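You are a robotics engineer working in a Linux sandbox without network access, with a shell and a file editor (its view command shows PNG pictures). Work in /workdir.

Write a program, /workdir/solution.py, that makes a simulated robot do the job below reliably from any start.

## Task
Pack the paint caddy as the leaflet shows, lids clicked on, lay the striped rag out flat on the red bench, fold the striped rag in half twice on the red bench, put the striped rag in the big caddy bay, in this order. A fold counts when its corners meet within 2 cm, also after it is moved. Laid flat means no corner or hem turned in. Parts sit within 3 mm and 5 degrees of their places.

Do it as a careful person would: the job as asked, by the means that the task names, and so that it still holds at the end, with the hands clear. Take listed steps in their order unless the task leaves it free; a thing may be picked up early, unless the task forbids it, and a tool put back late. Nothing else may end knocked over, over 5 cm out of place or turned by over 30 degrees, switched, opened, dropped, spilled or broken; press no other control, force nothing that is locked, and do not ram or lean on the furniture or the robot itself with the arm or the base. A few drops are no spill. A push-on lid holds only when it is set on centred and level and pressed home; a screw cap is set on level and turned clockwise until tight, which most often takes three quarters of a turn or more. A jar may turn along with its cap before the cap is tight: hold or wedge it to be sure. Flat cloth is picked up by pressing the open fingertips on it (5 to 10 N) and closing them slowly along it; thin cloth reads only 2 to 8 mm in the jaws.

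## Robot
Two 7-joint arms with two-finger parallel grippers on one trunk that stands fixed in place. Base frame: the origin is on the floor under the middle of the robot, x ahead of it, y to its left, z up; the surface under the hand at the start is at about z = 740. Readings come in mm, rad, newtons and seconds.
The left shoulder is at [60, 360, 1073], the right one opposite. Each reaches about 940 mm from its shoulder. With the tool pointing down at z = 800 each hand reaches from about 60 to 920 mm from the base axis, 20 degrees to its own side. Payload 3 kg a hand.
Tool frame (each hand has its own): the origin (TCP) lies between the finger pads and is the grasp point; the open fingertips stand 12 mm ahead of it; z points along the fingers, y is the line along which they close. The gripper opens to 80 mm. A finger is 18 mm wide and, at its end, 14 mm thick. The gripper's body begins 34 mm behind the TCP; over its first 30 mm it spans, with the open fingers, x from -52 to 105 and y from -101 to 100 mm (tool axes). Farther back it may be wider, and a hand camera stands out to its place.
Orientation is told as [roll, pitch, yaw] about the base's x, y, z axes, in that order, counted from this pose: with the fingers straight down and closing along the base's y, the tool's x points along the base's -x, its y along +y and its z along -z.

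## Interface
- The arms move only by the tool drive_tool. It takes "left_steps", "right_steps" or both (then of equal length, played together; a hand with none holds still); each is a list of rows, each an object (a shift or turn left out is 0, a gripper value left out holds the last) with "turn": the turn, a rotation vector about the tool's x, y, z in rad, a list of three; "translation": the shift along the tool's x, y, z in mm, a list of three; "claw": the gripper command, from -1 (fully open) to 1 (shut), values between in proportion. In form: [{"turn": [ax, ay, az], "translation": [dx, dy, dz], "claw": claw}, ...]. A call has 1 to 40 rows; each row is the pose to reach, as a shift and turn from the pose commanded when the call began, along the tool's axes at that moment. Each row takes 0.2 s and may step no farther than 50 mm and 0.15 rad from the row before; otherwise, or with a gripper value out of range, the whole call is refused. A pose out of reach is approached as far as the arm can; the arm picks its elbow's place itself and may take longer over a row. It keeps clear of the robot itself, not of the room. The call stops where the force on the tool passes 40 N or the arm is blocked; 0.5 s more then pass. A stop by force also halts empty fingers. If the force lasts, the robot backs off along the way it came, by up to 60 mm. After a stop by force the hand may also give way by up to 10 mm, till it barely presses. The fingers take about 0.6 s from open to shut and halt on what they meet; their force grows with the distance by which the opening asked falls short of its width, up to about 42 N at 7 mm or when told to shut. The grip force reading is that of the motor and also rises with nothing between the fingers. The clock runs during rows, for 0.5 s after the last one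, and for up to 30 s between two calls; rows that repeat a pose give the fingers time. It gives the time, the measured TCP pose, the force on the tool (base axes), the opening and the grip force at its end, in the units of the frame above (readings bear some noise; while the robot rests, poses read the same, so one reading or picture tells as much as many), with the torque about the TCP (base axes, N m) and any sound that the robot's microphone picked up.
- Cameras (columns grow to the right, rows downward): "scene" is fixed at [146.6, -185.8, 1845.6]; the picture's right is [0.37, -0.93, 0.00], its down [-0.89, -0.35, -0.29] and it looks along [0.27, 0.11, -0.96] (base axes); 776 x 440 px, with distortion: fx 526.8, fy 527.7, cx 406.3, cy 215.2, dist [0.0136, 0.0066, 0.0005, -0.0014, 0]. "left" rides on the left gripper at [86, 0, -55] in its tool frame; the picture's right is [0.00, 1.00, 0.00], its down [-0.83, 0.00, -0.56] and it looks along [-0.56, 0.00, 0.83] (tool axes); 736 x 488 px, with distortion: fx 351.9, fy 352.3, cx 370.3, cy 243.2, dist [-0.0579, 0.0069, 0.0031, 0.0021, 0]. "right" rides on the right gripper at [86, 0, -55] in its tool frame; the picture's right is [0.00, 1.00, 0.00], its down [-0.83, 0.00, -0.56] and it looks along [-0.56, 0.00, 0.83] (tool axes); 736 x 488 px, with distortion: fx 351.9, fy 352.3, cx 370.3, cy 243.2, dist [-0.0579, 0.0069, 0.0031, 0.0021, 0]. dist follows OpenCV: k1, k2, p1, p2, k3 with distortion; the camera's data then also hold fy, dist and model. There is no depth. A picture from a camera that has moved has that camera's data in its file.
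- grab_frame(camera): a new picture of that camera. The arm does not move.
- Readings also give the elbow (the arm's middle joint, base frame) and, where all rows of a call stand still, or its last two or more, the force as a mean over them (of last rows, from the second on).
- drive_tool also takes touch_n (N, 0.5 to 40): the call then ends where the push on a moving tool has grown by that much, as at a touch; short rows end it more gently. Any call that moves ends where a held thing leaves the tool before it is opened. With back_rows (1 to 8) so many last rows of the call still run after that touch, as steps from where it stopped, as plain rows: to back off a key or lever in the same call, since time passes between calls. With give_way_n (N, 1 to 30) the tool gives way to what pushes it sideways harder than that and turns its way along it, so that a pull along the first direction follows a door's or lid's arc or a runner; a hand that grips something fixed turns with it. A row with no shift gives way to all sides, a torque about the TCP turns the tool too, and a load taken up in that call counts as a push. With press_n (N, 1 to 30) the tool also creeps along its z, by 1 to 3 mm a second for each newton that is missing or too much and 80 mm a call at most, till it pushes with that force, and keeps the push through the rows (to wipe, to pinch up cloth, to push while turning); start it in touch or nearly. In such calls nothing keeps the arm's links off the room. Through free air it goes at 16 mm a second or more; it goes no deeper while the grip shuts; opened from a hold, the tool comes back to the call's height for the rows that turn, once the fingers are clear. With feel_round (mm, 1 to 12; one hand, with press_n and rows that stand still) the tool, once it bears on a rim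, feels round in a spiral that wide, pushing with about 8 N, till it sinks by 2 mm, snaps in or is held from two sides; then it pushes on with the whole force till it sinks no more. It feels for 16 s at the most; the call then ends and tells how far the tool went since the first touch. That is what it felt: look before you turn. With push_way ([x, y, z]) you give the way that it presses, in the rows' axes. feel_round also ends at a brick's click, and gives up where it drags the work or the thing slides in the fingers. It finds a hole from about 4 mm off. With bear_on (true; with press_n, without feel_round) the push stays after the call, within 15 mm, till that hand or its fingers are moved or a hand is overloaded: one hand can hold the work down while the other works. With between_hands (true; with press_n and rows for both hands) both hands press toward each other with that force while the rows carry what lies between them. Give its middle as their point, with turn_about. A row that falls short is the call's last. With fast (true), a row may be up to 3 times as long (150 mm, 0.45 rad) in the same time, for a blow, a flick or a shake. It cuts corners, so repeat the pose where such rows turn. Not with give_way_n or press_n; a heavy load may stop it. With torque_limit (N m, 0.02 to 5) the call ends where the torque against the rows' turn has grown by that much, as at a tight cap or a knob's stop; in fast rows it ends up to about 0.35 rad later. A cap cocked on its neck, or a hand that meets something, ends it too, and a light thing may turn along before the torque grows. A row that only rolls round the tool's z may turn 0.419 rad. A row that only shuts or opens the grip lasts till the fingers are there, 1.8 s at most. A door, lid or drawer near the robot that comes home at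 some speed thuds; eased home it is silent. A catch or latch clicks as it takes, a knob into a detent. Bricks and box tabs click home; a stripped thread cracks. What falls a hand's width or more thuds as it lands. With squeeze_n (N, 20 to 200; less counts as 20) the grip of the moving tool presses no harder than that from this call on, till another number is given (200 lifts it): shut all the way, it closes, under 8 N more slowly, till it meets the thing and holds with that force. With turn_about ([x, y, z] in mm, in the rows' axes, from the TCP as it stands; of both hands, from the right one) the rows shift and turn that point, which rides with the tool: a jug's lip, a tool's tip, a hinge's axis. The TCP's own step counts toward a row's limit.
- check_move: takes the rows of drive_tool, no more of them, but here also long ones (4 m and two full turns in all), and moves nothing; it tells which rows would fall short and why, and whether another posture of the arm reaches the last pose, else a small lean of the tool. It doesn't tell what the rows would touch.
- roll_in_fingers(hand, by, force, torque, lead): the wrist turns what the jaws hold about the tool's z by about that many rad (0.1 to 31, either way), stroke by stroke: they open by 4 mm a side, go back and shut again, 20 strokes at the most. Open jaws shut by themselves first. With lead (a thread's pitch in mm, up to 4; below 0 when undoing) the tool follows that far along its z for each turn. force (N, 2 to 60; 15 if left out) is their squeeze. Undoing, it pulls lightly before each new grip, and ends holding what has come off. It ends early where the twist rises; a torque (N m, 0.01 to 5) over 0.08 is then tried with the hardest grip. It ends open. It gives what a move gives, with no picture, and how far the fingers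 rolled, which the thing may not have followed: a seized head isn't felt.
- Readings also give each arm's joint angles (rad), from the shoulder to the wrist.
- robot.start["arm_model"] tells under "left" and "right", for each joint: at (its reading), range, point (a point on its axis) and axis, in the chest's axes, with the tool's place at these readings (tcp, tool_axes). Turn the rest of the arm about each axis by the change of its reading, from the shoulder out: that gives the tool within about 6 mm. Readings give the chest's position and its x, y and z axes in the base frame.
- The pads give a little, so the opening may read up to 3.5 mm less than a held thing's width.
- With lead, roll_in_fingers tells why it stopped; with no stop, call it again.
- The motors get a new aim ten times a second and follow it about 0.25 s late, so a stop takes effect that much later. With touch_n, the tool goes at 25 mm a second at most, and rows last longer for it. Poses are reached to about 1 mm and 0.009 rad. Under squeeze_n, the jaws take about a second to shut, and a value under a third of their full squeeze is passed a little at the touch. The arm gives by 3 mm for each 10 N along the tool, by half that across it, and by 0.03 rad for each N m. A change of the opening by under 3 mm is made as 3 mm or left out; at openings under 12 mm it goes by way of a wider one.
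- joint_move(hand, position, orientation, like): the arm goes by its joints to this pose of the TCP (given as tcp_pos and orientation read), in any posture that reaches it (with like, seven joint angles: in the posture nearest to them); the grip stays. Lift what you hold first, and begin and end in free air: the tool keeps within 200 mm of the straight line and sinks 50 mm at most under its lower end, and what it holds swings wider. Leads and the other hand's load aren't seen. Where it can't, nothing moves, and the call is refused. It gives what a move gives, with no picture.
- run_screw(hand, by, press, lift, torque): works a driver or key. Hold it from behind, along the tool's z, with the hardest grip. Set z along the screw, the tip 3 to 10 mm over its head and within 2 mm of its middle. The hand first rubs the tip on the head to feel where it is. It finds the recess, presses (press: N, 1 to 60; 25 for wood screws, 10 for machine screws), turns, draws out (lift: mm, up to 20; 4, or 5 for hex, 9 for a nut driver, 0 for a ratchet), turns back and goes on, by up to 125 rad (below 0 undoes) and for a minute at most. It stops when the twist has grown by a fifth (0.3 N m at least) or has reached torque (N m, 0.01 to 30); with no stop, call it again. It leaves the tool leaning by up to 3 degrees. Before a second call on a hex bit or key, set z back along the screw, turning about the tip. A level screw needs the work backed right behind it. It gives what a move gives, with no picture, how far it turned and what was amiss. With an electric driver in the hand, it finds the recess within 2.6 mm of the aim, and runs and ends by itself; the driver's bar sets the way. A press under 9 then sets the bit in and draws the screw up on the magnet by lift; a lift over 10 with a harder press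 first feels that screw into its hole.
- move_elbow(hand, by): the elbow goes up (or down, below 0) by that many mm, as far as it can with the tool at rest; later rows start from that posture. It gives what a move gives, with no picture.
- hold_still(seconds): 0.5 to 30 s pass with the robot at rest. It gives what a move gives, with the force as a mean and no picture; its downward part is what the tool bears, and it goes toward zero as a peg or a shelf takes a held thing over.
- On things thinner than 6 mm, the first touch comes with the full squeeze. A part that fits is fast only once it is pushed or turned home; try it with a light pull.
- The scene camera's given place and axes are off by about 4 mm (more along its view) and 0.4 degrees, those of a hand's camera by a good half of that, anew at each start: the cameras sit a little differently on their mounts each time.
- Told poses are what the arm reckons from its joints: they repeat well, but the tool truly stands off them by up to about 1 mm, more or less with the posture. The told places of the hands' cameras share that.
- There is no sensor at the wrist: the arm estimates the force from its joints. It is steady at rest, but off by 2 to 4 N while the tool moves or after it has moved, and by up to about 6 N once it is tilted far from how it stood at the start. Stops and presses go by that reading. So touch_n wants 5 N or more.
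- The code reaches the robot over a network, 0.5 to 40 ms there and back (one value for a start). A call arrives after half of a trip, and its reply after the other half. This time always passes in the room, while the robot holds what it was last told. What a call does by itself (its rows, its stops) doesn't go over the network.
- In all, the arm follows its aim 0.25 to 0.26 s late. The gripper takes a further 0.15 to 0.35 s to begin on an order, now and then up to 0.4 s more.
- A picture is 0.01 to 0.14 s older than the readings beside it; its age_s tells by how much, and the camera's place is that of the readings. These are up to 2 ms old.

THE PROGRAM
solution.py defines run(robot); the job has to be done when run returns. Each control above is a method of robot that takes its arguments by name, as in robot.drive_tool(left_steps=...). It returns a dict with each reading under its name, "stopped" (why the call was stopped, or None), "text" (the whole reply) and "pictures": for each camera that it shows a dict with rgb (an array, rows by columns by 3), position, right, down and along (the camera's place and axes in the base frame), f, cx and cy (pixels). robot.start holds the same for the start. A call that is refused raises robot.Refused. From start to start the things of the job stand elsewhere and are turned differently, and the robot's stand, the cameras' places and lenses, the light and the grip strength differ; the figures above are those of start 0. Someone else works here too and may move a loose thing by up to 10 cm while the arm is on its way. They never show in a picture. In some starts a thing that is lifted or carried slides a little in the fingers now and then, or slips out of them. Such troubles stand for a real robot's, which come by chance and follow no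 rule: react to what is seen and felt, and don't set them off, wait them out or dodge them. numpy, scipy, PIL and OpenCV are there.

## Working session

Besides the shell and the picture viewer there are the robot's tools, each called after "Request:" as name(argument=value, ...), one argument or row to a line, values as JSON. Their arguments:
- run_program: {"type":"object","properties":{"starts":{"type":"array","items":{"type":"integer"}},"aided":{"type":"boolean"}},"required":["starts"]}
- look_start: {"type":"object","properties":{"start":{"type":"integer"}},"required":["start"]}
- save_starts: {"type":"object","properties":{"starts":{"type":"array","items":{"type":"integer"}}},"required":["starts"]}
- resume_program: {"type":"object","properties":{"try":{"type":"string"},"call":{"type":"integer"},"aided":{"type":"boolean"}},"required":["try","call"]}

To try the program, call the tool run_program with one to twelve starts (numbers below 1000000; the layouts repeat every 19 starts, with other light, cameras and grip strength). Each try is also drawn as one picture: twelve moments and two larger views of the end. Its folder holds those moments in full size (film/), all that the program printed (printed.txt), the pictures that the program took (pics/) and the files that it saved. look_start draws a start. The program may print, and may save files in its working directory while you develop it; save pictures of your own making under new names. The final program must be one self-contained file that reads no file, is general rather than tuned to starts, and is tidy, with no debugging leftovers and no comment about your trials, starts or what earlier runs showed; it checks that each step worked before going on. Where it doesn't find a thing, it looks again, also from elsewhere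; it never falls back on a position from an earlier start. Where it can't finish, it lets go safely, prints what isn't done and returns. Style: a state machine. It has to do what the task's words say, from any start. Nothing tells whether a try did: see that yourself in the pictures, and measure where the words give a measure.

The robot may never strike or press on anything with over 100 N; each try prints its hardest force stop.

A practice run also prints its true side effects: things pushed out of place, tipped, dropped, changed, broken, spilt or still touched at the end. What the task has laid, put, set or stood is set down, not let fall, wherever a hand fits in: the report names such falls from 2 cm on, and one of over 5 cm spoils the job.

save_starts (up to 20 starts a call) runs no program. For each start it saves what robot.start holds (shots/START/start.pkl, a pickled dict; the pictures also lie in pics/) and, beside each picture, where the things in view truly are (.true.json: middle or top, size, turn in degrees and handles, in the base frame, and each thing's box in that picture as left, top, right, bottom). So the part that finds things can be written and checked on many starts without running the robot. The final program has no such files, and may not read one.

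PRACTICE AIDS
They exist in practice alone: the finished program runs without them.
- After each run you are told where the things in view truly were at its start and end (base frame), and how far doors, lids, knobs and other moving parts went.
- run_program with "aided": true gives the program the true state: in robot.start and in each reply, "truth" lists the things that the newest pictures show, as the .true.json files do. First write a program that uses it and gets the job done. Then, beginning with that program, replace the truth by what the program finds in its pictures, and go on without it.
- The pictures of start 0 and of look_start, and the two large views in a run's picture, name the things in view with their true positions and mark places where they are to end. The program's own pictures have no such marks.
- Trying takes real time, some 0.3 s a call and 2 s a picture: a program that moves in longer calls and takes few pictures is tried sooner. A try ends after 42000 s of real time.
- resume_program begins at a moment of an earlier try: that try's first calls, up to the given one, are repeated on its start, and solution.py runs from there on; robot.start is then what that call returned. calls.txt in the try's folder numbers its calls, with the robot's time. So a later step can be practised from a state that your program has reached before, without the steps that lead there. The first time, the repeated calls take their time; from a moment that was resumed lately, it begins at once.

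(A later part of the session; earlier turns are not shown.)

```bash
cd /workdir; sed -n 286,340p parts/50_rag.py; cat parts/30_cell.py
```

```text
            return (State.FOLD_ONCE, State.FOLD_TWICE, State.STOW_RAG)[self.folds]
        return self.begin_anew(hems)

    def begin_anew(self, hems):
        """Spread the rag by a long edge if one lies open; else hang it, if it is folded near a loose corner."""
        self.tips = sorted(self.outline.tips(), key=lambda tip: norm(tip - self.corners[3]))[:1] if self.folds else []
        self.short_hangs, self.done, self.folds = 2 * (self.folds == 2), 0, 0
        return State.SPREAD_RAG if self.spreads < 4 and self.take_edge(hems) else State.HANG_RAG

    def is_neat(self):
        """Whether the outline is the oblong that the folds made so far should give."""
        self.corners = self.outline.corners(self.yaw if self.folds else None)
        sides, (least, most) = side_lengths(self.corners), NEAT_SIZES[self.folds]
        return ((least < sides.min(axis=1)).all() and (sides.max(axis=1) < most).all()
                and self.outline.gaps(self.corners).max() < 17 and self.outline.area > 0.97 * sides.mean(axis=1).prod())

    def part_in_bay(self):
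        """Look into the big bay; gives the middle of what lies in it of the rag, if anything does."""
        site = self.site
        view = site.find_caddy_from_above()
        try:
            self.outline = rag_in_bay(site, view)
        except Setback:
            return None
        cells = self.outline.grid.xy
        inside = self.outline.mask & (abs(within(site.caddy, cells) - BAY_MIDDLE) < BAY_HALF).all(axis=-1)
        depth = ndimage.distance_transform_edt(inside) * self.outline.grid.cell
        return cells[depth > 0.9 * depth.max()].mean(axis=0) if depth.max() > 20 else None

    # -- laying it flat

    def take_edge(self, hems):
        """Pinch both ends of the first of these long edges that is in reach; false if none is.

        What is turned under keeps its bend, and opens only when the rag is laid on its other face.
        """
        for right, left, way in hems[:2]:
            yaw, poses = between(right, left)[2], {}
            for hand, tip in (("left", left), ("right", right)):
                spot, square = tip + 20 * self.outline.inward(tip), yaw - SIDE[hand] * math.pi / 2
                poses.update(first_of(self.pinch_pose(hand, spot, square + spin) for spin in (0.0, -0.3, 0.3, -0.6)))
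            if len(poses) == 2:
                self.way, self.spreads, inward = -way, self.spreads + 1, -way * heading(yaw)
                self.approach(poses, 44)
                self.pinch(tilted(poses, inward, 0.02), 44, 0.4 * inward)
                return True
        return False

    def tip_grip(self, tips, depth):
        """A hand and its pose for pinching the rag this far from one of its tips, and the way that tip points."""
        for hand in HANDS:
            for tip in tips:
                outward = bearing(-self.outline.inward(tip))
                place = at(tip - depth * heading(outward), PINCH_Z)
                for lean, spin in itertools.product((0.0, -0.15, 0.15, -0.3, 0.3), (-1, -3, 1, 3, -2, 2)):


# ---------------------------------------------------------------- the workplace

class State(enum.Enum):
    SURVEY = enum.auto()
    CHOOSE = enum.auto()
    SEARCH = enum.auto()
    NUDGE = enum.auto()
    PICK = enum.auto()
    SET_DOWN = enum.auto()
    SEAT_POT = enum.auto()
    FIT_LID = enum.auto()
    LAY_BRUSH = enum.auto()
    TRIM_BRUSH = enum.auto()
    CHECK_CADDY = enum.auto()
    READ_RAG = enum.auto()
    HANG_RAG = enum.auto()
    SPAN_RAG = enum.auto()
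    SPREAD_RAG = enum.auto()
    SMOOTH_RAG = enum.auto()
    FOLD_ONCE = enum.auto()
    FOLD_TWICE = enum.auto()
    TURN_RAG = enum.auto()
    STOW_RAG = enum.auto()
    CENTRE_RAG = enum.auto()
    CHECK_BAY = enum.auto()
    RECOVER = enum.auto()
    GIVE_UP = enum.auto()
    DONE = enum.auto()


BENCH_HALF = np.array([350.0, 625.0])
BARE = (BENCH, RED)
NOT_BARE = votes(set(range(HIDDEN)) - set(BARE))
BENCH_PATTERN = [(border(*(BENCH_HALF + gap), 30), votes(BARE) if gap < 0 else NOT_BARE, 1.0) for gap in (-14, -4, 4, 14)]
# The leaflet's frame: the origin is the middle of its lower edge, and it leans back along x.
PAPER = votes((WHITE, WOOD))
LEAFLET_PATTERN = [(patch(4, 16, -204, 204, 2, 24), PAPER, 3.0), (patch(60, 180, -200, 200, 3, 10), PAPER, 2.0),
                   (patch(-14, -5, -204, 204, 2, 24), votes(BARE), 3.0),
                   (patch(4, 60, -218, 218, 5, 2), votes(BARE), 1.5)]
LEAFLET_SLOPE, LEAFLET_TOP = 1.9, BENCH_Z + 265
LEAFLET_POINTS = np.array([(x, y, min(BENCH_Z + 10 + LEAFLET_SLOPE * x, LEAFLET_TOP))
                           for x, y in patch(0, 195, -210, 210, 14, 22)])
CADDY_POINTS = np.array([at(xy, CADDY_TOP) for xy in np.vstack(
    [border(139, 164, 36), patch(-139, 139, -112, -26, 28, 7)])])
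OVERVIEWS = [{"left": ((590, 150, 1190), (0, 0.75, 0)), "right": ((600, -380, 1190), (0, 0.8, 0))},
             {"left": ((570, 360, 1180), (0, 0.4, 0)), "right": ((510, -220, 1180), (0, 0.4, 0))},
             {"left": ((680, 450, 1130), (-0.3, 0.55, 0)), "right": ((460, -80, 1150), (0.3, 0.6, 0))}]
PARKING = {"left": (np.array([400.0, 680.0, 1000.0]), attitude(0.5)),
           "right": (np.array([560.0, -400.0, 1070.0]), attitude(0.0, 0.35, 0.45))}


class Workplace:
    """The robot, and what it has found out about the bench and the things on it."""

    def __init__(self, robot):
        self.robot = robot
        self.arms = Arms(robot)
        self.mounts, self.gains, self.doubts = {}, {}, 0
        self.bench = self.caddy = self.leaflet = None
        self.things = {}
        self.packed = set()
        self.busy = []
        self.grid = Grid((620, 0), 760, 4.0)
        self.bare = np.zeros(self.grid.xy.shape[:2], bool)
        self.clutter = np.zeros((0, 3))

    def look(self, hand):
        picture = self.robot.grab_frame(camera=hand)["pictures"][hand]
        if hand not in self.gains:
            self.gains[hand] = white_balance(picture["rgb"])
        return View(picture, self.arms.width(hand), self.mounts.get(hand, np.zeros(6)), self.gains[hand])

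    def look_at(self, hand, target, distance, axes):
        """Point the hand's camera at a place from this distance and take a picture."""
        place = target - axes @ (CAMERA_PLACE + distance * CAMERA_AXES[2])
        outward = unit(at(place - SHOULDER[hand], 0))
        for _ in range(60):
            span = stretch(hand, place, axes)
            if WRIST_NEAR + 15 < span < WRIST_FAR - 10 and clearance(place, axes, JAW, self.obstacles()) > 25:
                break
            place = place + (8 * outward if span <= WRIST_NEAR + 15 else 3 * UP - 8 * outward)
        self.go(hand, place, axes, opening=JAW)
        return self.look(hand)

    def overview(self, number):
        """A picture from each hand, high above the bench; each number gives other points of view."""
        rounds, index = divmod(number, len(OVERVIEWS))
        aside = 25.0 * min(rounds, 1) * heading(2.4 * rounds)
        self.arms.travel({hand: self.way(hand, place + at(aside, 0), attitude(*turn))
                          for hand, (place, turn) in OVERVIEWS[index].items()}, opening=JAW)
        return [self.look(hand) for hand in HANDS]

    def goal(self, name):
        """A pot, a lid or the brush where the leaflet shows it."""
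        kind, paint = name
        spot, z = {"pot": (HOLES.get(paint), CADDY_FLOOR + 31), "lid": (HOLES.get(paint), CADDY_FLOOR + 60),
                   "brush": (SLOT_MIDDLE, SLOT_FLOOR + BRUSH_THICK / 2)}[kind]
        return Thing(kind, paint, at(placed(self.caddy, spot), z), turned(UP * self.caddy[2]))

    def ground(self, xy):
        """Height of what a thing at this place stands on."""
        local = within(self.caddy, xy[:2])
        if (abs(local) > CADDY_HALF).any():
            return BENCH_Z
        return CADDY_FLOOR if (abs(local - BAY_MIDDLE) < BAY_HALF).all() else CADDY_TOP

    def on_bench(self, points, margin):
        return (abs(within(self.bench, points)[..., :2]) < BENCH_HALF - margin).all(axis=-1)

    def beside_caddy(self, points):
        """Distance of points from the caddy's sides."""
        return np.linalg.norm(np.maximum(abs(within(self.caddy, points)[..., :2]) - CADDY_HALF, 0), axis=-1)

    def beside_leaflet(self, points):
        local = within(self.leaflet, points)[..., :2] - (100, 0)
        return np.linalg.norm(np.maximum(abs(local) - (100, 210), 0), axis=-1)

    def room(self, points):
        """Distance of points from the bench's edges, the caddy and the leaflet."""
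        inside = (BENCH_HALF - abs(within(self.bench, points)[..., :2])).min(axis=-1)
        return np.min([inside, self.beside_caddy(points), self.beside_leaflet(points)], axis=0)

    def above_furniture(self, points):
        """How well points in space keep clear of the caddy and the leaflet."""
        height = points[..., 2]
        before = (height - BENCH_Z - 10) / LEAFLET_SLOPE - within(self.leaflet, points)[..., 0]
        leaflet = np.max([self.beside_leaflet(points), before, height - LEAFLET_TOP], axis=0) - 11
        return np.minimum(leaflet, np.maximum(self.beside_caddy(points), 2 * (height - CADDY_TOP)))

    def obstacles(self, without=None):
        parts = [self.clutter, np.array([[0.0, 0.0, 0.0]])]
        parts += [thing.outline() for name, thing in self.things.items() if name != without]
        parts += [self.goal(name).outline() for name in self.packed if name != without]
        parts += [placed(pose, points) for pose, points in ((self.caddy, CADDY_POINTS), (self.leaflet, LEAFLET_POINTS))
                  if pose is not None]
        return np.vstack(parts)

    def lifted(self, place, axes, opening):
        """The lowest place above this one at which the hand is clear of everything."""
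        points = self.obstacles()
        while clearance(place, axes, opening, points) < 6:
            place = place + 2 * UP
        return place

    def way(self, hand, place, axes, load=None):
        """The lowest route on which the hand and its load pass over everything."""
        points = self.obstacles(load.name if load else None)
        start = self.arms.aim[hand][0]
        floor = BENCH_Z + 60 if norm((place - start)[:2]) > 15 else BENCH_Z
        for height in np.arange(max(min(start[2], place[2]), floor), BENCH_Z + 330, 10).tolist() + [BENCH_Z + 330]:
            route = self.arms.route(hand, place, axes, height)
            poses = [(p + share * (q - p), a @ turned(share * turn_between(a, b)))
                     for (p, a), (q, b) in zip(route, route[1:-1]) for share in (0.0, 0.25, 0.5, 0.75, 1.0)]
            if all(self._passes(*pose, points, load) for pose in poses):
                break
        return route

    @staticmethod
    def _passes(place, axes, points, load):
        points = points[(abs(points - place)[:, :2] < 230).all(axis=1) & (points[:, 2] > place[2] - 130)]
        if load is not None:
            shape = load.carried(place, axes).outline()
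            low, high = shape.min(axis=0) - (20, 20, 16), shape.max(axis=0) + (20, 20, 1e3)
            if low[2] < BENCH_Z + 10 or ((points > low) & (points < high)).all(axis=1).any():
                return False
        return not len(points) or min(clearance(place, axes, gap, points) for gap in (0, JAW)) > 24

    def go(self, hand, place, axes, load=None, opening=None):
        """Take a hand to a pose while the other one, unless it holds the rag, gets out of its way."""
        routes = {hand: self.way(hand, place, axes, load)}
        other = OTHER[hand]
        aside, facing = PARKING[other]
        aside = aside + (0, SIDE[other] * max(420 - SIDE[other] * (aside - place)[1], 0), 0)
        if other not in self.busy and norm(self.arms.aim[other][0] - aside) > 20:
            routes[other] = self.way(other, aside, facing)
        self.arms.travel(routes, opening={hand: opening})

    def find_furniture(self, views):
        """Find the bench, the caddy and the leaflet, and blank out the last two; true if all are known."""
        if self.bench is None:
            bench, score = match_pattern(views, BENCH_PATTERN, BENCH_Z, (650, 0), 300,
                                         np.radians(np.arange(-16, 16.1, 1)), 4.0)
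            if score < 0.2:
                return False
            self.bench = bench
        caddy, score = max((find_pattern([view], CADDY_PATTERN, CADDY_TOP, self.bench, 520) for view in views[1::2]),
                           key=lambda found: found[1])
        if score < 0.45:
            return False
        self.caddy = caddy
        for view in views:
            self.hide_caddy(view)
        leaflet, score = match_pattern(views, LEAFLET_PATTERN, BENCH_Z, self.bench, 520,
                                       self.bench[2] + np.radians(np.arange(-40, 40.1, 2)), 4.0)
        if score > 0.3 and self.on_bench(placed(leaflet, (100, 0)), 60):
            self.leaflet = leaflet
        for view in views if self.leaflet is not None else ():
            self.hide_leaflet(view)
        return self.leaflet is not None

    def hide_caddy(self, view):
        view.hide(placed(self.caddy, [at(xy, z) for xy in border(*CADDY_HALF, 6) for z in (BENCH_Z, CADDY_TOP)]))

    def hide_leaflet(self, view):
        view.hide(placed(self.leaflet, np.vstack([LEAFLET_POINTS, np.minimum(LEAFLET_POINTS, BENCH_Z)])))

    def find_caddy_from_above(self):
        """Look down into the big bay and note where the caddy is; gives the picture."""
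        for distance in (330, 430):
            view = self.look_at("right", at(placed(self.caddy, BAY_MIDDLE + (50, 0)), CADDY_FLOOR), distance,
                                attitude(self.caddy[2], 0.5))
            pose, score = find_pattern([view], CADDY_PATTERN, CADDY_TOP, self.caddy, 130)
            if score > 0.3:
                self.caddy = fit_edges(view, pose, CADDY_EDGES)[0]
                return view
        raise Setback("the caddy is not to be seen")

    def calibrate_camera(self, hand):
        """Find how the hand's camera sits on its mount by looking at the caddy from several sides."""
        target = at(placed(self.caddy, (-20, -50 if hand == "right" else 20)), CADDY_TOP)
        outward = bearing(target - SHOULDER[hand])
        stands = {"right": ((0.8, 0.35, 330), (0.0, 0.0, 240), (-0.8, 0.35, 300)),
                  "left": ((0.6, 0.0, 400), (0.0, -0.2, 330), (-0.6, 0.0, 400))}[hand]
        views = [self.look_at(hand, target, distance + 25 * self.doubts, attitude(outward + yaw, pitch))
                 for yaw, pitch, distance in stands]
        mount, caddy, agreement = max((calibrate(views, self.caddy, depth) for depth in range(-12, 13, 6)),
                                      key=lambda fit: fit[2])
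        if agreement < (0.76 if hand == "right" else 0.58) - 0.08 * self.doubts or norm(mount[:3]) > 22:
            self.doubts += 1
            raise Setback(f"the {hand} camera's pictures of the caddy disagree")
        self.mounts[hand] = mount
        if hand == "right":
            self.caddy = caddy

    def confirm_caddy(self, view, load=None):
        """Refine the caddy's pose in a close picture; false if it is not where it was."""
        blockers = [self.goal(name) for name in self.packed] + ([load] if load else [])
        pose, support, agreement = fit_edges(view, self.caddy, CADDY_EDGES, [b for b in blockers if b.kind in SIZES])
        needed = (0, 21) if load and load.kind == "brush" else (8, 30)
        if (support < needed).any() or agreement < 0.55 or norm((pose - self.caddy)[:2]) > 6:
            return False
        if support[0] > 15:
            self.caddy = pose
        return True

    def map_bench(self, views):
        """Note where the bench is bare, and take whatever else lies on it for a heap of cloth."""
        cells = self.grid.level(BENCH_Z)
        seen = np.array([view.classes_at(cells) for view in views])
        usable = self.on_bench(cells, 8) & (self.beside_caddy(cells) > 6) & (self.beside_leaflet(cells) > 6)
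        self.bare = np.isin(seen, BARE).any(axis=0)
        for thing in self.things.values():
            index = np.round((thing.outline()[:, 1::-1] - self.grid.origin[::-1]) / self.grid.cell).astype(np.int32)
            under = cv2.fillConvexPoly(np.zeros(self.bare.shape, np.uint8), cv2.convexHull(index), 1)
            self.bare |= ndimage.binary_dilation(under, iterations=2)
        heap = ndimage.binary_opening(usable & ~self.bare & (seen != HIDDEN).any(axis=0), iterations=4)
        blobs, count = ndimage.label(heap)
        pale = ndimage.sum_labels((seen == WHITE).any(axis=0), blobs, np.arange(count + 1)) * self.grid.cell ** 2
        heap &= pale[blobs] > 4000
        depth = ndimage.distance_transform_edt(heap) * self.grid.cell
        self.clutter = np.dstack([self.grid.xy, BENCH_Z + np.minimum(8 + 1.6 * depth, 65)])[::2, ::2][heap[::2, ::2]]
        self.bare = usable & ~heap & (seen != HIDDEN).any(axis=0)

    def retreat(self):
        """Lift the free hands clear, and bring an arm that is stuck or cramped back to an easy posture."""
        arms = self.arms
        for hand in sorted(set(HANDS) - set(self.busy), key=lambda h: -arms.place(h)[2]):
            for outward in (0, 40):
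                place = arms.aim[hand][0]
                apart = at(place - arms.aim[OTHER[hand]][0], 0)
                clear = at(place + unit(apart) * np.clip(290 - norm(apart), 0, 50), max(place[2], BENCH_Z + 170))
                with contextlib.suppress(Setback):
                    if norm(clear - place) > 1:
                        arms.move(hand, clear + outward * unit(at(place - SHOULDER[hand], 0)))
                    break
        for hand in HANDS:
            if hand not in self.busy and arms.is_cramped(hand) and arms.place(hand)[2] > BENCH_Z + 75:
                arms.unwind(hand, *PARKING[hand])
```

```bash
cd /workdir; sed -n 1,330p parts/40_pack.py
```

```text
# ---------------------------------------------------------------- packing the caddy

PARTS = [(kind, paint) for kind in SIZES for paint in PAINTS] + [("brush", None)]
GRIP_POINT = {"pot": np.array([0, 0, 16.0]), "lid": np.array([0, 0, 6.5]), "brush": np.array([-22, 0, 7.5])}
GRIP_WIDTH = {"pot": 52.0, "lid": 58.0, "brush": 16.0}
OPEN_WIDTH = {"pot": JAW, "lid": JAW, "brush": 44.0}
LEANS = (0.0, 0.1, -0.1, 0.2, -0.2, 0.3, -0.3, 0.4, -0.4, 0.5)
SPIRAL = [(0, 0), (0, 0), (1.8, 0), (-1.8, 0), (0, 1.8), (0, -1.8), (3.5, 0), (-3.5, 0)]


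def title(name):
    return " ".join(word for word in name[::-1] if word)


def tool_for(load, middle, yaw, axis=UP):
    """The tool's pose that brings a held thing's middle to a place, and its axis to a direction."""
    axes = attitude(yaw)
    now = axes @ load.axes[:, 2]
    axes = turned(unit(np.cross(now, axis)) * math.acos(np.clip(now @ axis, -1, 1))) @ axes
    return middle - axes @ load.middle, axes


def on_its_side(kind, paint, middle, yaw):
    return Thing(kind, paint, middle, turned(UP * yaw) @ turned([0, math.pi / 2, 0]))


class Packer:
    """The states that put pots, lids and brush into the caddy, in the leaflet's order."""

    def __init__(self, site):
        self.site, self.arms = site, site.arms
        self.name = self.hand = self.load = None
        self.surveys = 0
        self.doubtful = set()
        self.tried = []

    # -- finding things

    def spot(self, views, name, middle, reach):
        """A thing that stands as it should, near this place in some pictures."""
        kind, paint = name
        if kind == "brush":
            z = self.site.ground(middle) if reach < 200 else BENCH_Z
            pose, score = find_pattern(views, BRUSH_PATTERN, z + 14, middle, reach)
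            return Thing(kind, paint, at(pose, z + 8), turned(UP * pose[2])) if score > 0.45 else None
        best, top, z = None, 0.5 if kind == "pot" else 0.62, BENCH_Z + 0.7 * SIZES[kind][1]
        for view, xy in [(view, xy) for view in views for xy in paint_spots(view, paint, z, middle, reach)]:
            if not self.site.on_bench(xy, -10) or best and norm(best.middle[:2] - xy) < 25:
                continue
            fits, ground = {}, self.site.ground(xy)
            for shape, (_, height) in SIZES.items():
                guess = view.onto(view.project(at(xy, z)), ground + 0.7 * height)[0]
                guess = Thing(shape, paint, at(guess, ground + height / 2))
                whole = [v for v in views if v is view or (v.classes_at(guess.outline()) != HIDDEN).mean() > 0.9]
                likeness = Likeness(whole, guess, 66, 2.0)
                thing, score = likeness.fit(guess, shifts(8, *LEVEL), 4)
                fits[shape] = score / len(whole), likeness.quality(thing), thing
            score, quality, thing = fits[kind]
            if score >= max(fit[0] for fit in fits.values()) and quality > top:
                best, top = thing, quality
        return best

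    def hide_packed(self, view):
        for name in self.site.packed:
            view.hide(self.site.goal(name).outline())
        for x, _ in HOLES.values():
            view.hide(placed(self.site.caddy, [at(xy, CADDY_TOP) for xy in patch(x - 25, x + 25, -48, -26, 2, 2)]))
        return view

    def survey(self):
        site = self.site
        views = site.overview(self.surveys) + site.overview(self.surveys + 1)
        self.surveys += 2
        if not site.find_furniture(views):
            raise Setback("the bench, the caddy or the leaflet is not to be seen")
        wanted = [name for name in PARTS if name not in site.packed]
        site.things = {name: thing for name in wanted if (thing := self.spot(views, name, site.bench, 700))}
        self.doubtful |= set(wanted) - set(site.things)
        site.map_bench(views)
        for hand in HANDS[::-1]:
            if hand not in site.mounts:
                site.calibrate_camera(hand)
        return State.CHOOSE

    def choose(self):
        site = self.site
        left = [name for name in PARTS if name not in site.packed]
        if not left:
            return State.CHECK_CADDY
        step = [name for name in left if name[0] == left[0][0]]

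        def order(name):
            if name in self.doubtful:
                return -1.0
            if 0.0 not in self.leans_at_goal(name):
                return 0.0
            return norm(site.things[name].middle - SHOULDER["right"])

        self.name = min(step, key=order)
        return State.SEARCH if self.name in self.doubtful else State.PICK

    def search(self):
        """Find a thing that was dropped or lost from sight, however it lies."""
        site, (kind, paint) = self.site, self.name
        views = [self.hide_packed(view) for ahead in range(3) for view in site.overview(self.surveys + ahead)]
        self.surveys += 3
        others = [thing for name, thing in site.things.items() if name != self.name and name not in self.doubtful]
        seeds = []
        for view in views:
            for thing in others:
                view.hide(thing.outline())
            if kind == "brush":
                pose, score = find_pattern([view], BRUSH_PATTERN, BENCH_Z + 28, site.bench, 700)
                seeds.append((score, pose[:2]))
                continue
            for xy in paint_spots(view, paint, BENCH_Z + 28, site.bench, 700):
                disc = Grid(xy, 32, 2.0).level(BENCH_Z + 28)
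                if site.on_bench(xy, -5):
                    seeds.append((np.mean(view.classes_at(disc) == PAINTS[paint]), xy))
        for _, xy in sorted(seeds, key=lambda seed: -seed[0])[:2]:
            hand = min(HANDS, key=lambda h: abs(stretch(h, at(xy, BENCH_Z)) - 380))
            outward = bearing(xy - SHOULDER[hand][:2])
            views = [self.hide_packed(site.look_at(hand, at(xy, BENCH_Z + 28), 290, attitude(outward, pitch, roll)))
                     for pitch, roll in ((0.75, 0.5), (0.75, -0.5), (0.05, 0.0))]
            for view in views:
                for thing in others:
                    view.hide(thing.outline())
            thing = self.brush_as_it_lies(views, xy) if kind == "brush" else self.round_as_it_lies(views, xy)
            if thing:
                site.things[self.name] = thing
                self.doubtful.discard(self.name)
                goal = site.goal(self.name)
                if kind == "brush" and self.in_slot(thing):
                    return State.TRIM_BRUSH
                if kind == "pot" and norm(thing.middle - goal.middle) < 4 and thing.tilt < 0.1:
                    return self.packed()
                return State.NUDGE if norm(self.off_the_wall(thing)) > 10 and len(self.tried) < 6 else State.PICK
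        raise Setback(f"the {title(self.name)} is not to be seen")

    def round_as_it_lies(self, views, xy):
        kind, paint = self.name
        (radius, height), ground = SIZES[kind], self.site.ground(xy)
        standing = Thing(kind, paint, at(xy, ground + height / 2))
        guesses = [standing] + [on_its_side(kind, paint, at(xy, ground + radius), k * math.pi / 4) for k in range(8)]
        if kind == "pot":
            guesses.append(standing.moved(np.zeros(3), [math.pi, 0, 0]))
        likeness = Likeness(views, standing, 85, 2.5)
        thing, _ = max((likeness.fit(guess, shifts(12, *np.eye(3)) + turns(0.3, *np.eye(3)), 3) for guess in guesses),
                       key=lambda fit: fit[1])
        likeness = Likeness(views, thing, 56, 1.2)
        thing, _ = likeness.fit(thing, shifts(3, *np.eye(3)) + turns(0.08, *np.eye(3)), 3)
        if likeness.quality(thing) < 0.55:
            return None
        axis = thing.axes[:, 2] * (-1 if kind == "lid" and thing.axes[2, 2] < 0 else 1)
        tilt = math.acos(np.clip(axis[2], -1, 1))
        resting = round(tilt / (math.pi / 2)) * math.pi / 2
        tilt = resting if abs(tilt - resting) < 0.15 else tilt
        return Thing(kind, paint, thing.middle, turned(UP * bearing(axis)) @ turned([0, tilt, 0]))

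    @staticmethod
    def brush_as_it_lies(views, xy):
        def score(change):
            trial = thing.moved(change[:3], change[3:])
            return sum(weight * table[view.classes_at(trial.middle + np.column_stack(
                [points, np.full(len(points), 6.0)]) @ trial.axes.T)].mean()
                       for view in views for points, table, weight in BRUSH_PATTERN)

        (pose, _), z = max(((find_pattern(views, BRUSH_PATTERN, z + 6, xy, 60), z)
                            for z in BENCH_Z + np.arange(8, 90, 12)), key=lambda found: found[0][1])
        thing = Thing("brush", None, at(pose, z), turned(UP * pose[2]))
        change, top = climb(score, np.zeros(6), shifts(6, *np.eye(3)) + turns(0.12, UP, thing.axes[:, 1]), 4)
        whole = len(views) * sum(weight for _, _, weight in BRUSH_PATTERN)
        return thing.moved(change[:3], change[3:]) if top > 0.45 * whole else None

    def in_slot(self, brush):
        goal = self.site.goal(brush.name)
        off = (brush.middle - goal.middle) @ goal.axes
        return abs(off[1]) < 9 and abs(off[2]) < 6 and brush.axes[:, 0] @ goal.axes[:, 0] > 0.985

    def off_the_wall(self, thing):
        """The shift that makes room for the fingers round a thing that has fallen into the big bay."""
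        caddy = self.site.caddy
        if self.site.ground(thing.middle) != CADDY_FLOOR or thing.kind == "pot" and thing.tilt < 0.7:
            return np.zeros(3)
        local, free = within(caddy, thing.middle[:2]) - BAY_MIDDLE, BAY_HALF - (70, 82)
        return at(placed(caddy, BAY_MIDDLE + np.clip(local, -free, free)) - thing.middle[:2], 0)

    def nudge(self):
        """Slide a thing under the fingertips away from the walls of the big bay."""
        site, arms, thing = self.site, self.arms, self.site.things[self.name]
        axes = attitude(site.caddy[2], 0.0, -0.2)
        place = at(thing.middle, thing.outline()[:, 2].max()) - TIP * axes[:, 2]
        self.tried.append(("right", place, axes))
        self.doubtful.add(self.name)
        site.go("right", site.lifted(place + 10 * UP, axes, 0), axes, opening=0)
        if not arms.move("right", at(place, CADDY_FLOOR + 16), touch_n=5):
            raise Setback(f"the {title(self.name)} is not under the fingers")
        arms.move("right", arms.aim["right"][0] + self.off_the_wall(thing), speed=30, press_n=5)
        arms.move("right", arms.aim["right"][0] + 60 * UP)
        return State.SEARCH

    # -- planning grips

    def leans_at_goal(self, name):
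        """The leans of the right hand with which it can put a thing in its place."""
        goal = self.site.goal(name)
        place = goal.middle + goal.axes @ GRIP_POINT[name[0]]
        leans = [lean for lean in LEANS if all(
            in_reach("right", place + UP * rise, attitude(self.site.caddy[2], lean)) for rise in (0, 40, 90))]
        return [lean for lean in leans if abs(lean - leans[0]) < 0.11]

    def best_grip(self, hand, thing, leans, spare=0.0):
        """The clearest pose in which a hand can take a thing, leaning by one of these angles."""
        points = self.site.obstacles(thing.name)
        points = np.vstack([points[np.linalg.norm((points - thing.middle)[:, :2], axis=1) < 260], np.zeros(3)])
        opening, best, top = OPEN_WIDTH[thing.kind], None, -np.inf
        spins = (0.0,) if thing.kind == "brush" else np.arange(32) * math.pi / 16
        for lean in leans:
            for spin in spins:
                axes = thing.axes @ attitude(spin, lean)
                place = thing.middle + thing.axes @ (GRIP_POINT[thing.kind] * (abs(lean) < 1))
                rise = self.site.ground(thing.middle) + 2 - lowest_of_hand(place, axes, opening)
                if thing.middle[2] > self.site.ground(thing.middle) and rise > 0:
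                    place = place + UP * rise
                if axes[2, 2] > -0.45 or rise > 9 and thing.middle[2] > self.site.ground(thing.middle):
                    continue
                if not (in_reach(hand, place, axes, spare) and in_reach(hand, place + 90 * UP, axes)):
                    continue
                room = clearance(place, axes, opening, points)
                merit = min(room, 12) - 30 * abs(lean) - 3 * abs(angles(hand, place, axes)[0][0])
                merit -= 8 * sum(h == hand and norm(p - place) < 25 and norm(turn_between(a, axes)) < 0.4
                                 for h, p, a in self.tried)
                if merit > top and (room > 0 or thing.tilt < 0.7 or abs(lean) > 1):
                    best, top = (place, axes), merit
        return best

    def plan(self, thing):
        """Which hand takes a thing and how, and whether it can go straight to its place from there."""
        failures = sum(hand == "right" and norm(place - thing.middle) < 45 for hand, place, _ in self.tried)
        nearer = sorted(HANDS, key=lambda hand: stretch(hand, thing.middle))
        if thing.tilt < 0.7 and thing.middle[1] < 260 and (failures < 2 or nearer[0] == "right"):
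            grip = self.best_grip("right", thing, self.leans_at_goal(thing.name), 15)
            if grip:
                return "right", grip, True
        reverse = Thing(thing.kind, thing.paint, thing.middle - 44 * thing.axes[:, 0], thing.axes @ turned(UP * math.pi))
        ways = [(thing, LEANS), (thing, (-0.55, -0.65)), (thing, (-1.57, -1.3, -1.1, -2.1, -2.5, -2.6))]
        for shape, leans in [(thing, LEANS), (reverse, LEANS)] if thing.kind == "brush" else ways:
            for hand in nearer:
                grip = self.best_grip(hand, shape, leans)
                if grip and (grip[1][2, 2] < -0.9 or self.arms.allows(hand, self.site.way(hand, *grip))):
                    return hand, grip, False
        raise Setback(f"the {title(thing.name)} is out of reach")

    # -- taking and carrying

    def pick(self):
        site, arms, name = self.site, self.arms, self.name
        kind = name[0]
        for _ in range(5):
            thing = site.things[name]
            hand, (place, axes), direct = self.plan(thing)
            rise = thing.outline()[:, 2].max() + 16 + TIP - place[2] + (45 if kind == "brush" else 0)
            self.tried.append((hand, place, axes))
            site.go(hand, site.lifted(place + UP * rise, axes, OPEN_WIDTH[kind]), axes, opening=OPEN_WIDTH[kind])
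            seen = self.see_again(hand, thing)
            if seen is None:
                self.tried.pop()
                self.look_around(hand, thing)
                continue
            site.things[name] = seen
            turn = seen.axes @ thing.axes.T
            place, axes = seen.middle + turn @ (place - thing.middle), turn @ axes
            arms.move(hand, site.lifted(at(place, seen.outline()[:, 2].max() + 4 + TIP), axes, OPEN_WIDTH[kind]), axes)
            if arms.move(hand, place, touch_n=9) and arms.place(hand)[2] > place[2] + 4:
                raise Setback(f"the fingers met something on their way to the {title(name)}")
            if not self.between_fingers(hand, seen):
                self.look_around(hand, seen)
                continue
            arms.jaws([hand], [GRIP_WIDTH[kind] + 4, max(GRIP_WIDTH[kind] - 10, 0)])
            self.hand, self.load = hand, seen.held(*arms.pose(hand))
            self.load.middle[1] -= (self.load.middle + self.load.axes @ GRIP_POINT[kind])[1]
            self.check_grip()
            self.tried.pop()
            del site.things[name]
            return {"pot": State.SEAT_POT, "lid": State.FIT_LID, "brush": State.LAY_BRUSH}[kind] if direct else State.SET_DOWN
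        raise Setback(f"the {title(name)} was not where it had been seen")

    def see_again(self, hand, thing):
        """The thing as a close picture shows it, if it still lies about where it did."""
        view = self.site.look(hand)
        if thing.kind == "brush":
            z, yaw = thing.middle[2], bearing(thing.axes[:, 0])
            pose, score = match_pattern([view], BRUSH_PATTERN, z + 6, thing.middle, 12,
                                        yaw + np.radians(np.arange(-5, 5.1, 0.5)), 1.0)
            if thing.tilt > 0.06:
                return thing if score > 0.2 else None
            pose, _, agreement = fit_edges(view, pose, BRUSH_EDGES + [0, 0, z, 0, 0])
            seen = Thing("brush", None, at(pose, z), turned(UP * pose[2]))
            return seen if score > 0.45 and agreement > 0.6 and norm(seen.middle - thing.middle) < 11 else None
        likeness = Likeness([view], thing, 62, 1.6)
        seen, _ = likeness.fit(thing, shifts(4, *LEVEL), 2)
        seen, agreement = seen.snapped(view, shifts(1, *LEVEL))
        sure = likeness.quality(seen) > 0.45 and agreement > 0.35
        return seen if sure and norm(seen.middle - thing.middle) < 14 else None

    def between_fingers(self, hand, thing):
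        view = self.site.look(hand)
        if thing.kind == "brush":
            handle = thing.middle + np.outer(np.linspace(-70, -10, 12), thing.axes[:, 0]) + 5 * UP
            ferrule = view.classes_at(thing.middle + np.outer([29, 32, 35], thing.axes[:, 0]) + 7 * UP)
            return (view.classes_at(handle) == RED).mean() > 0.4 or (ferrule == WHITE).any() or fit_edges(
                view, np.array([*thing.middle[:2], bearing(thing.axes[:, 0])]),
                BRUSH_EDGES + [0, 0, thing.middle[2], 0, 0])[1][1] > 10
        seen, agreement = thing.snapped(view, shifts(1, *LEVEL))
        return agreement > 0.3 and norm(seen.middle - thing.middle) < 4.5

    def look_around(self, hand, thing):
        """Rise and look for a thing that is no longer where it was."""
        outward = bearing(thing.middle - SHOULDER[hand])
        view = self.site.look_at(hand, thing.middle + at(40 * heading(outward), 0), 370, attitude(outward, 0.2))
        seen = self.spot([self.hide_packed(view)], thing.name, thing.middle, 150)
        if seen is None:
            raise Setback(f"the {title(thing.name)} is no longer where it was")
        self.site.things[thing.name] = seen

    def holding(self):
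        return self.load is not None and -5 < self.arms.width(self.hand) - GRIP_WIDTH[self.load.kind] < 5
```

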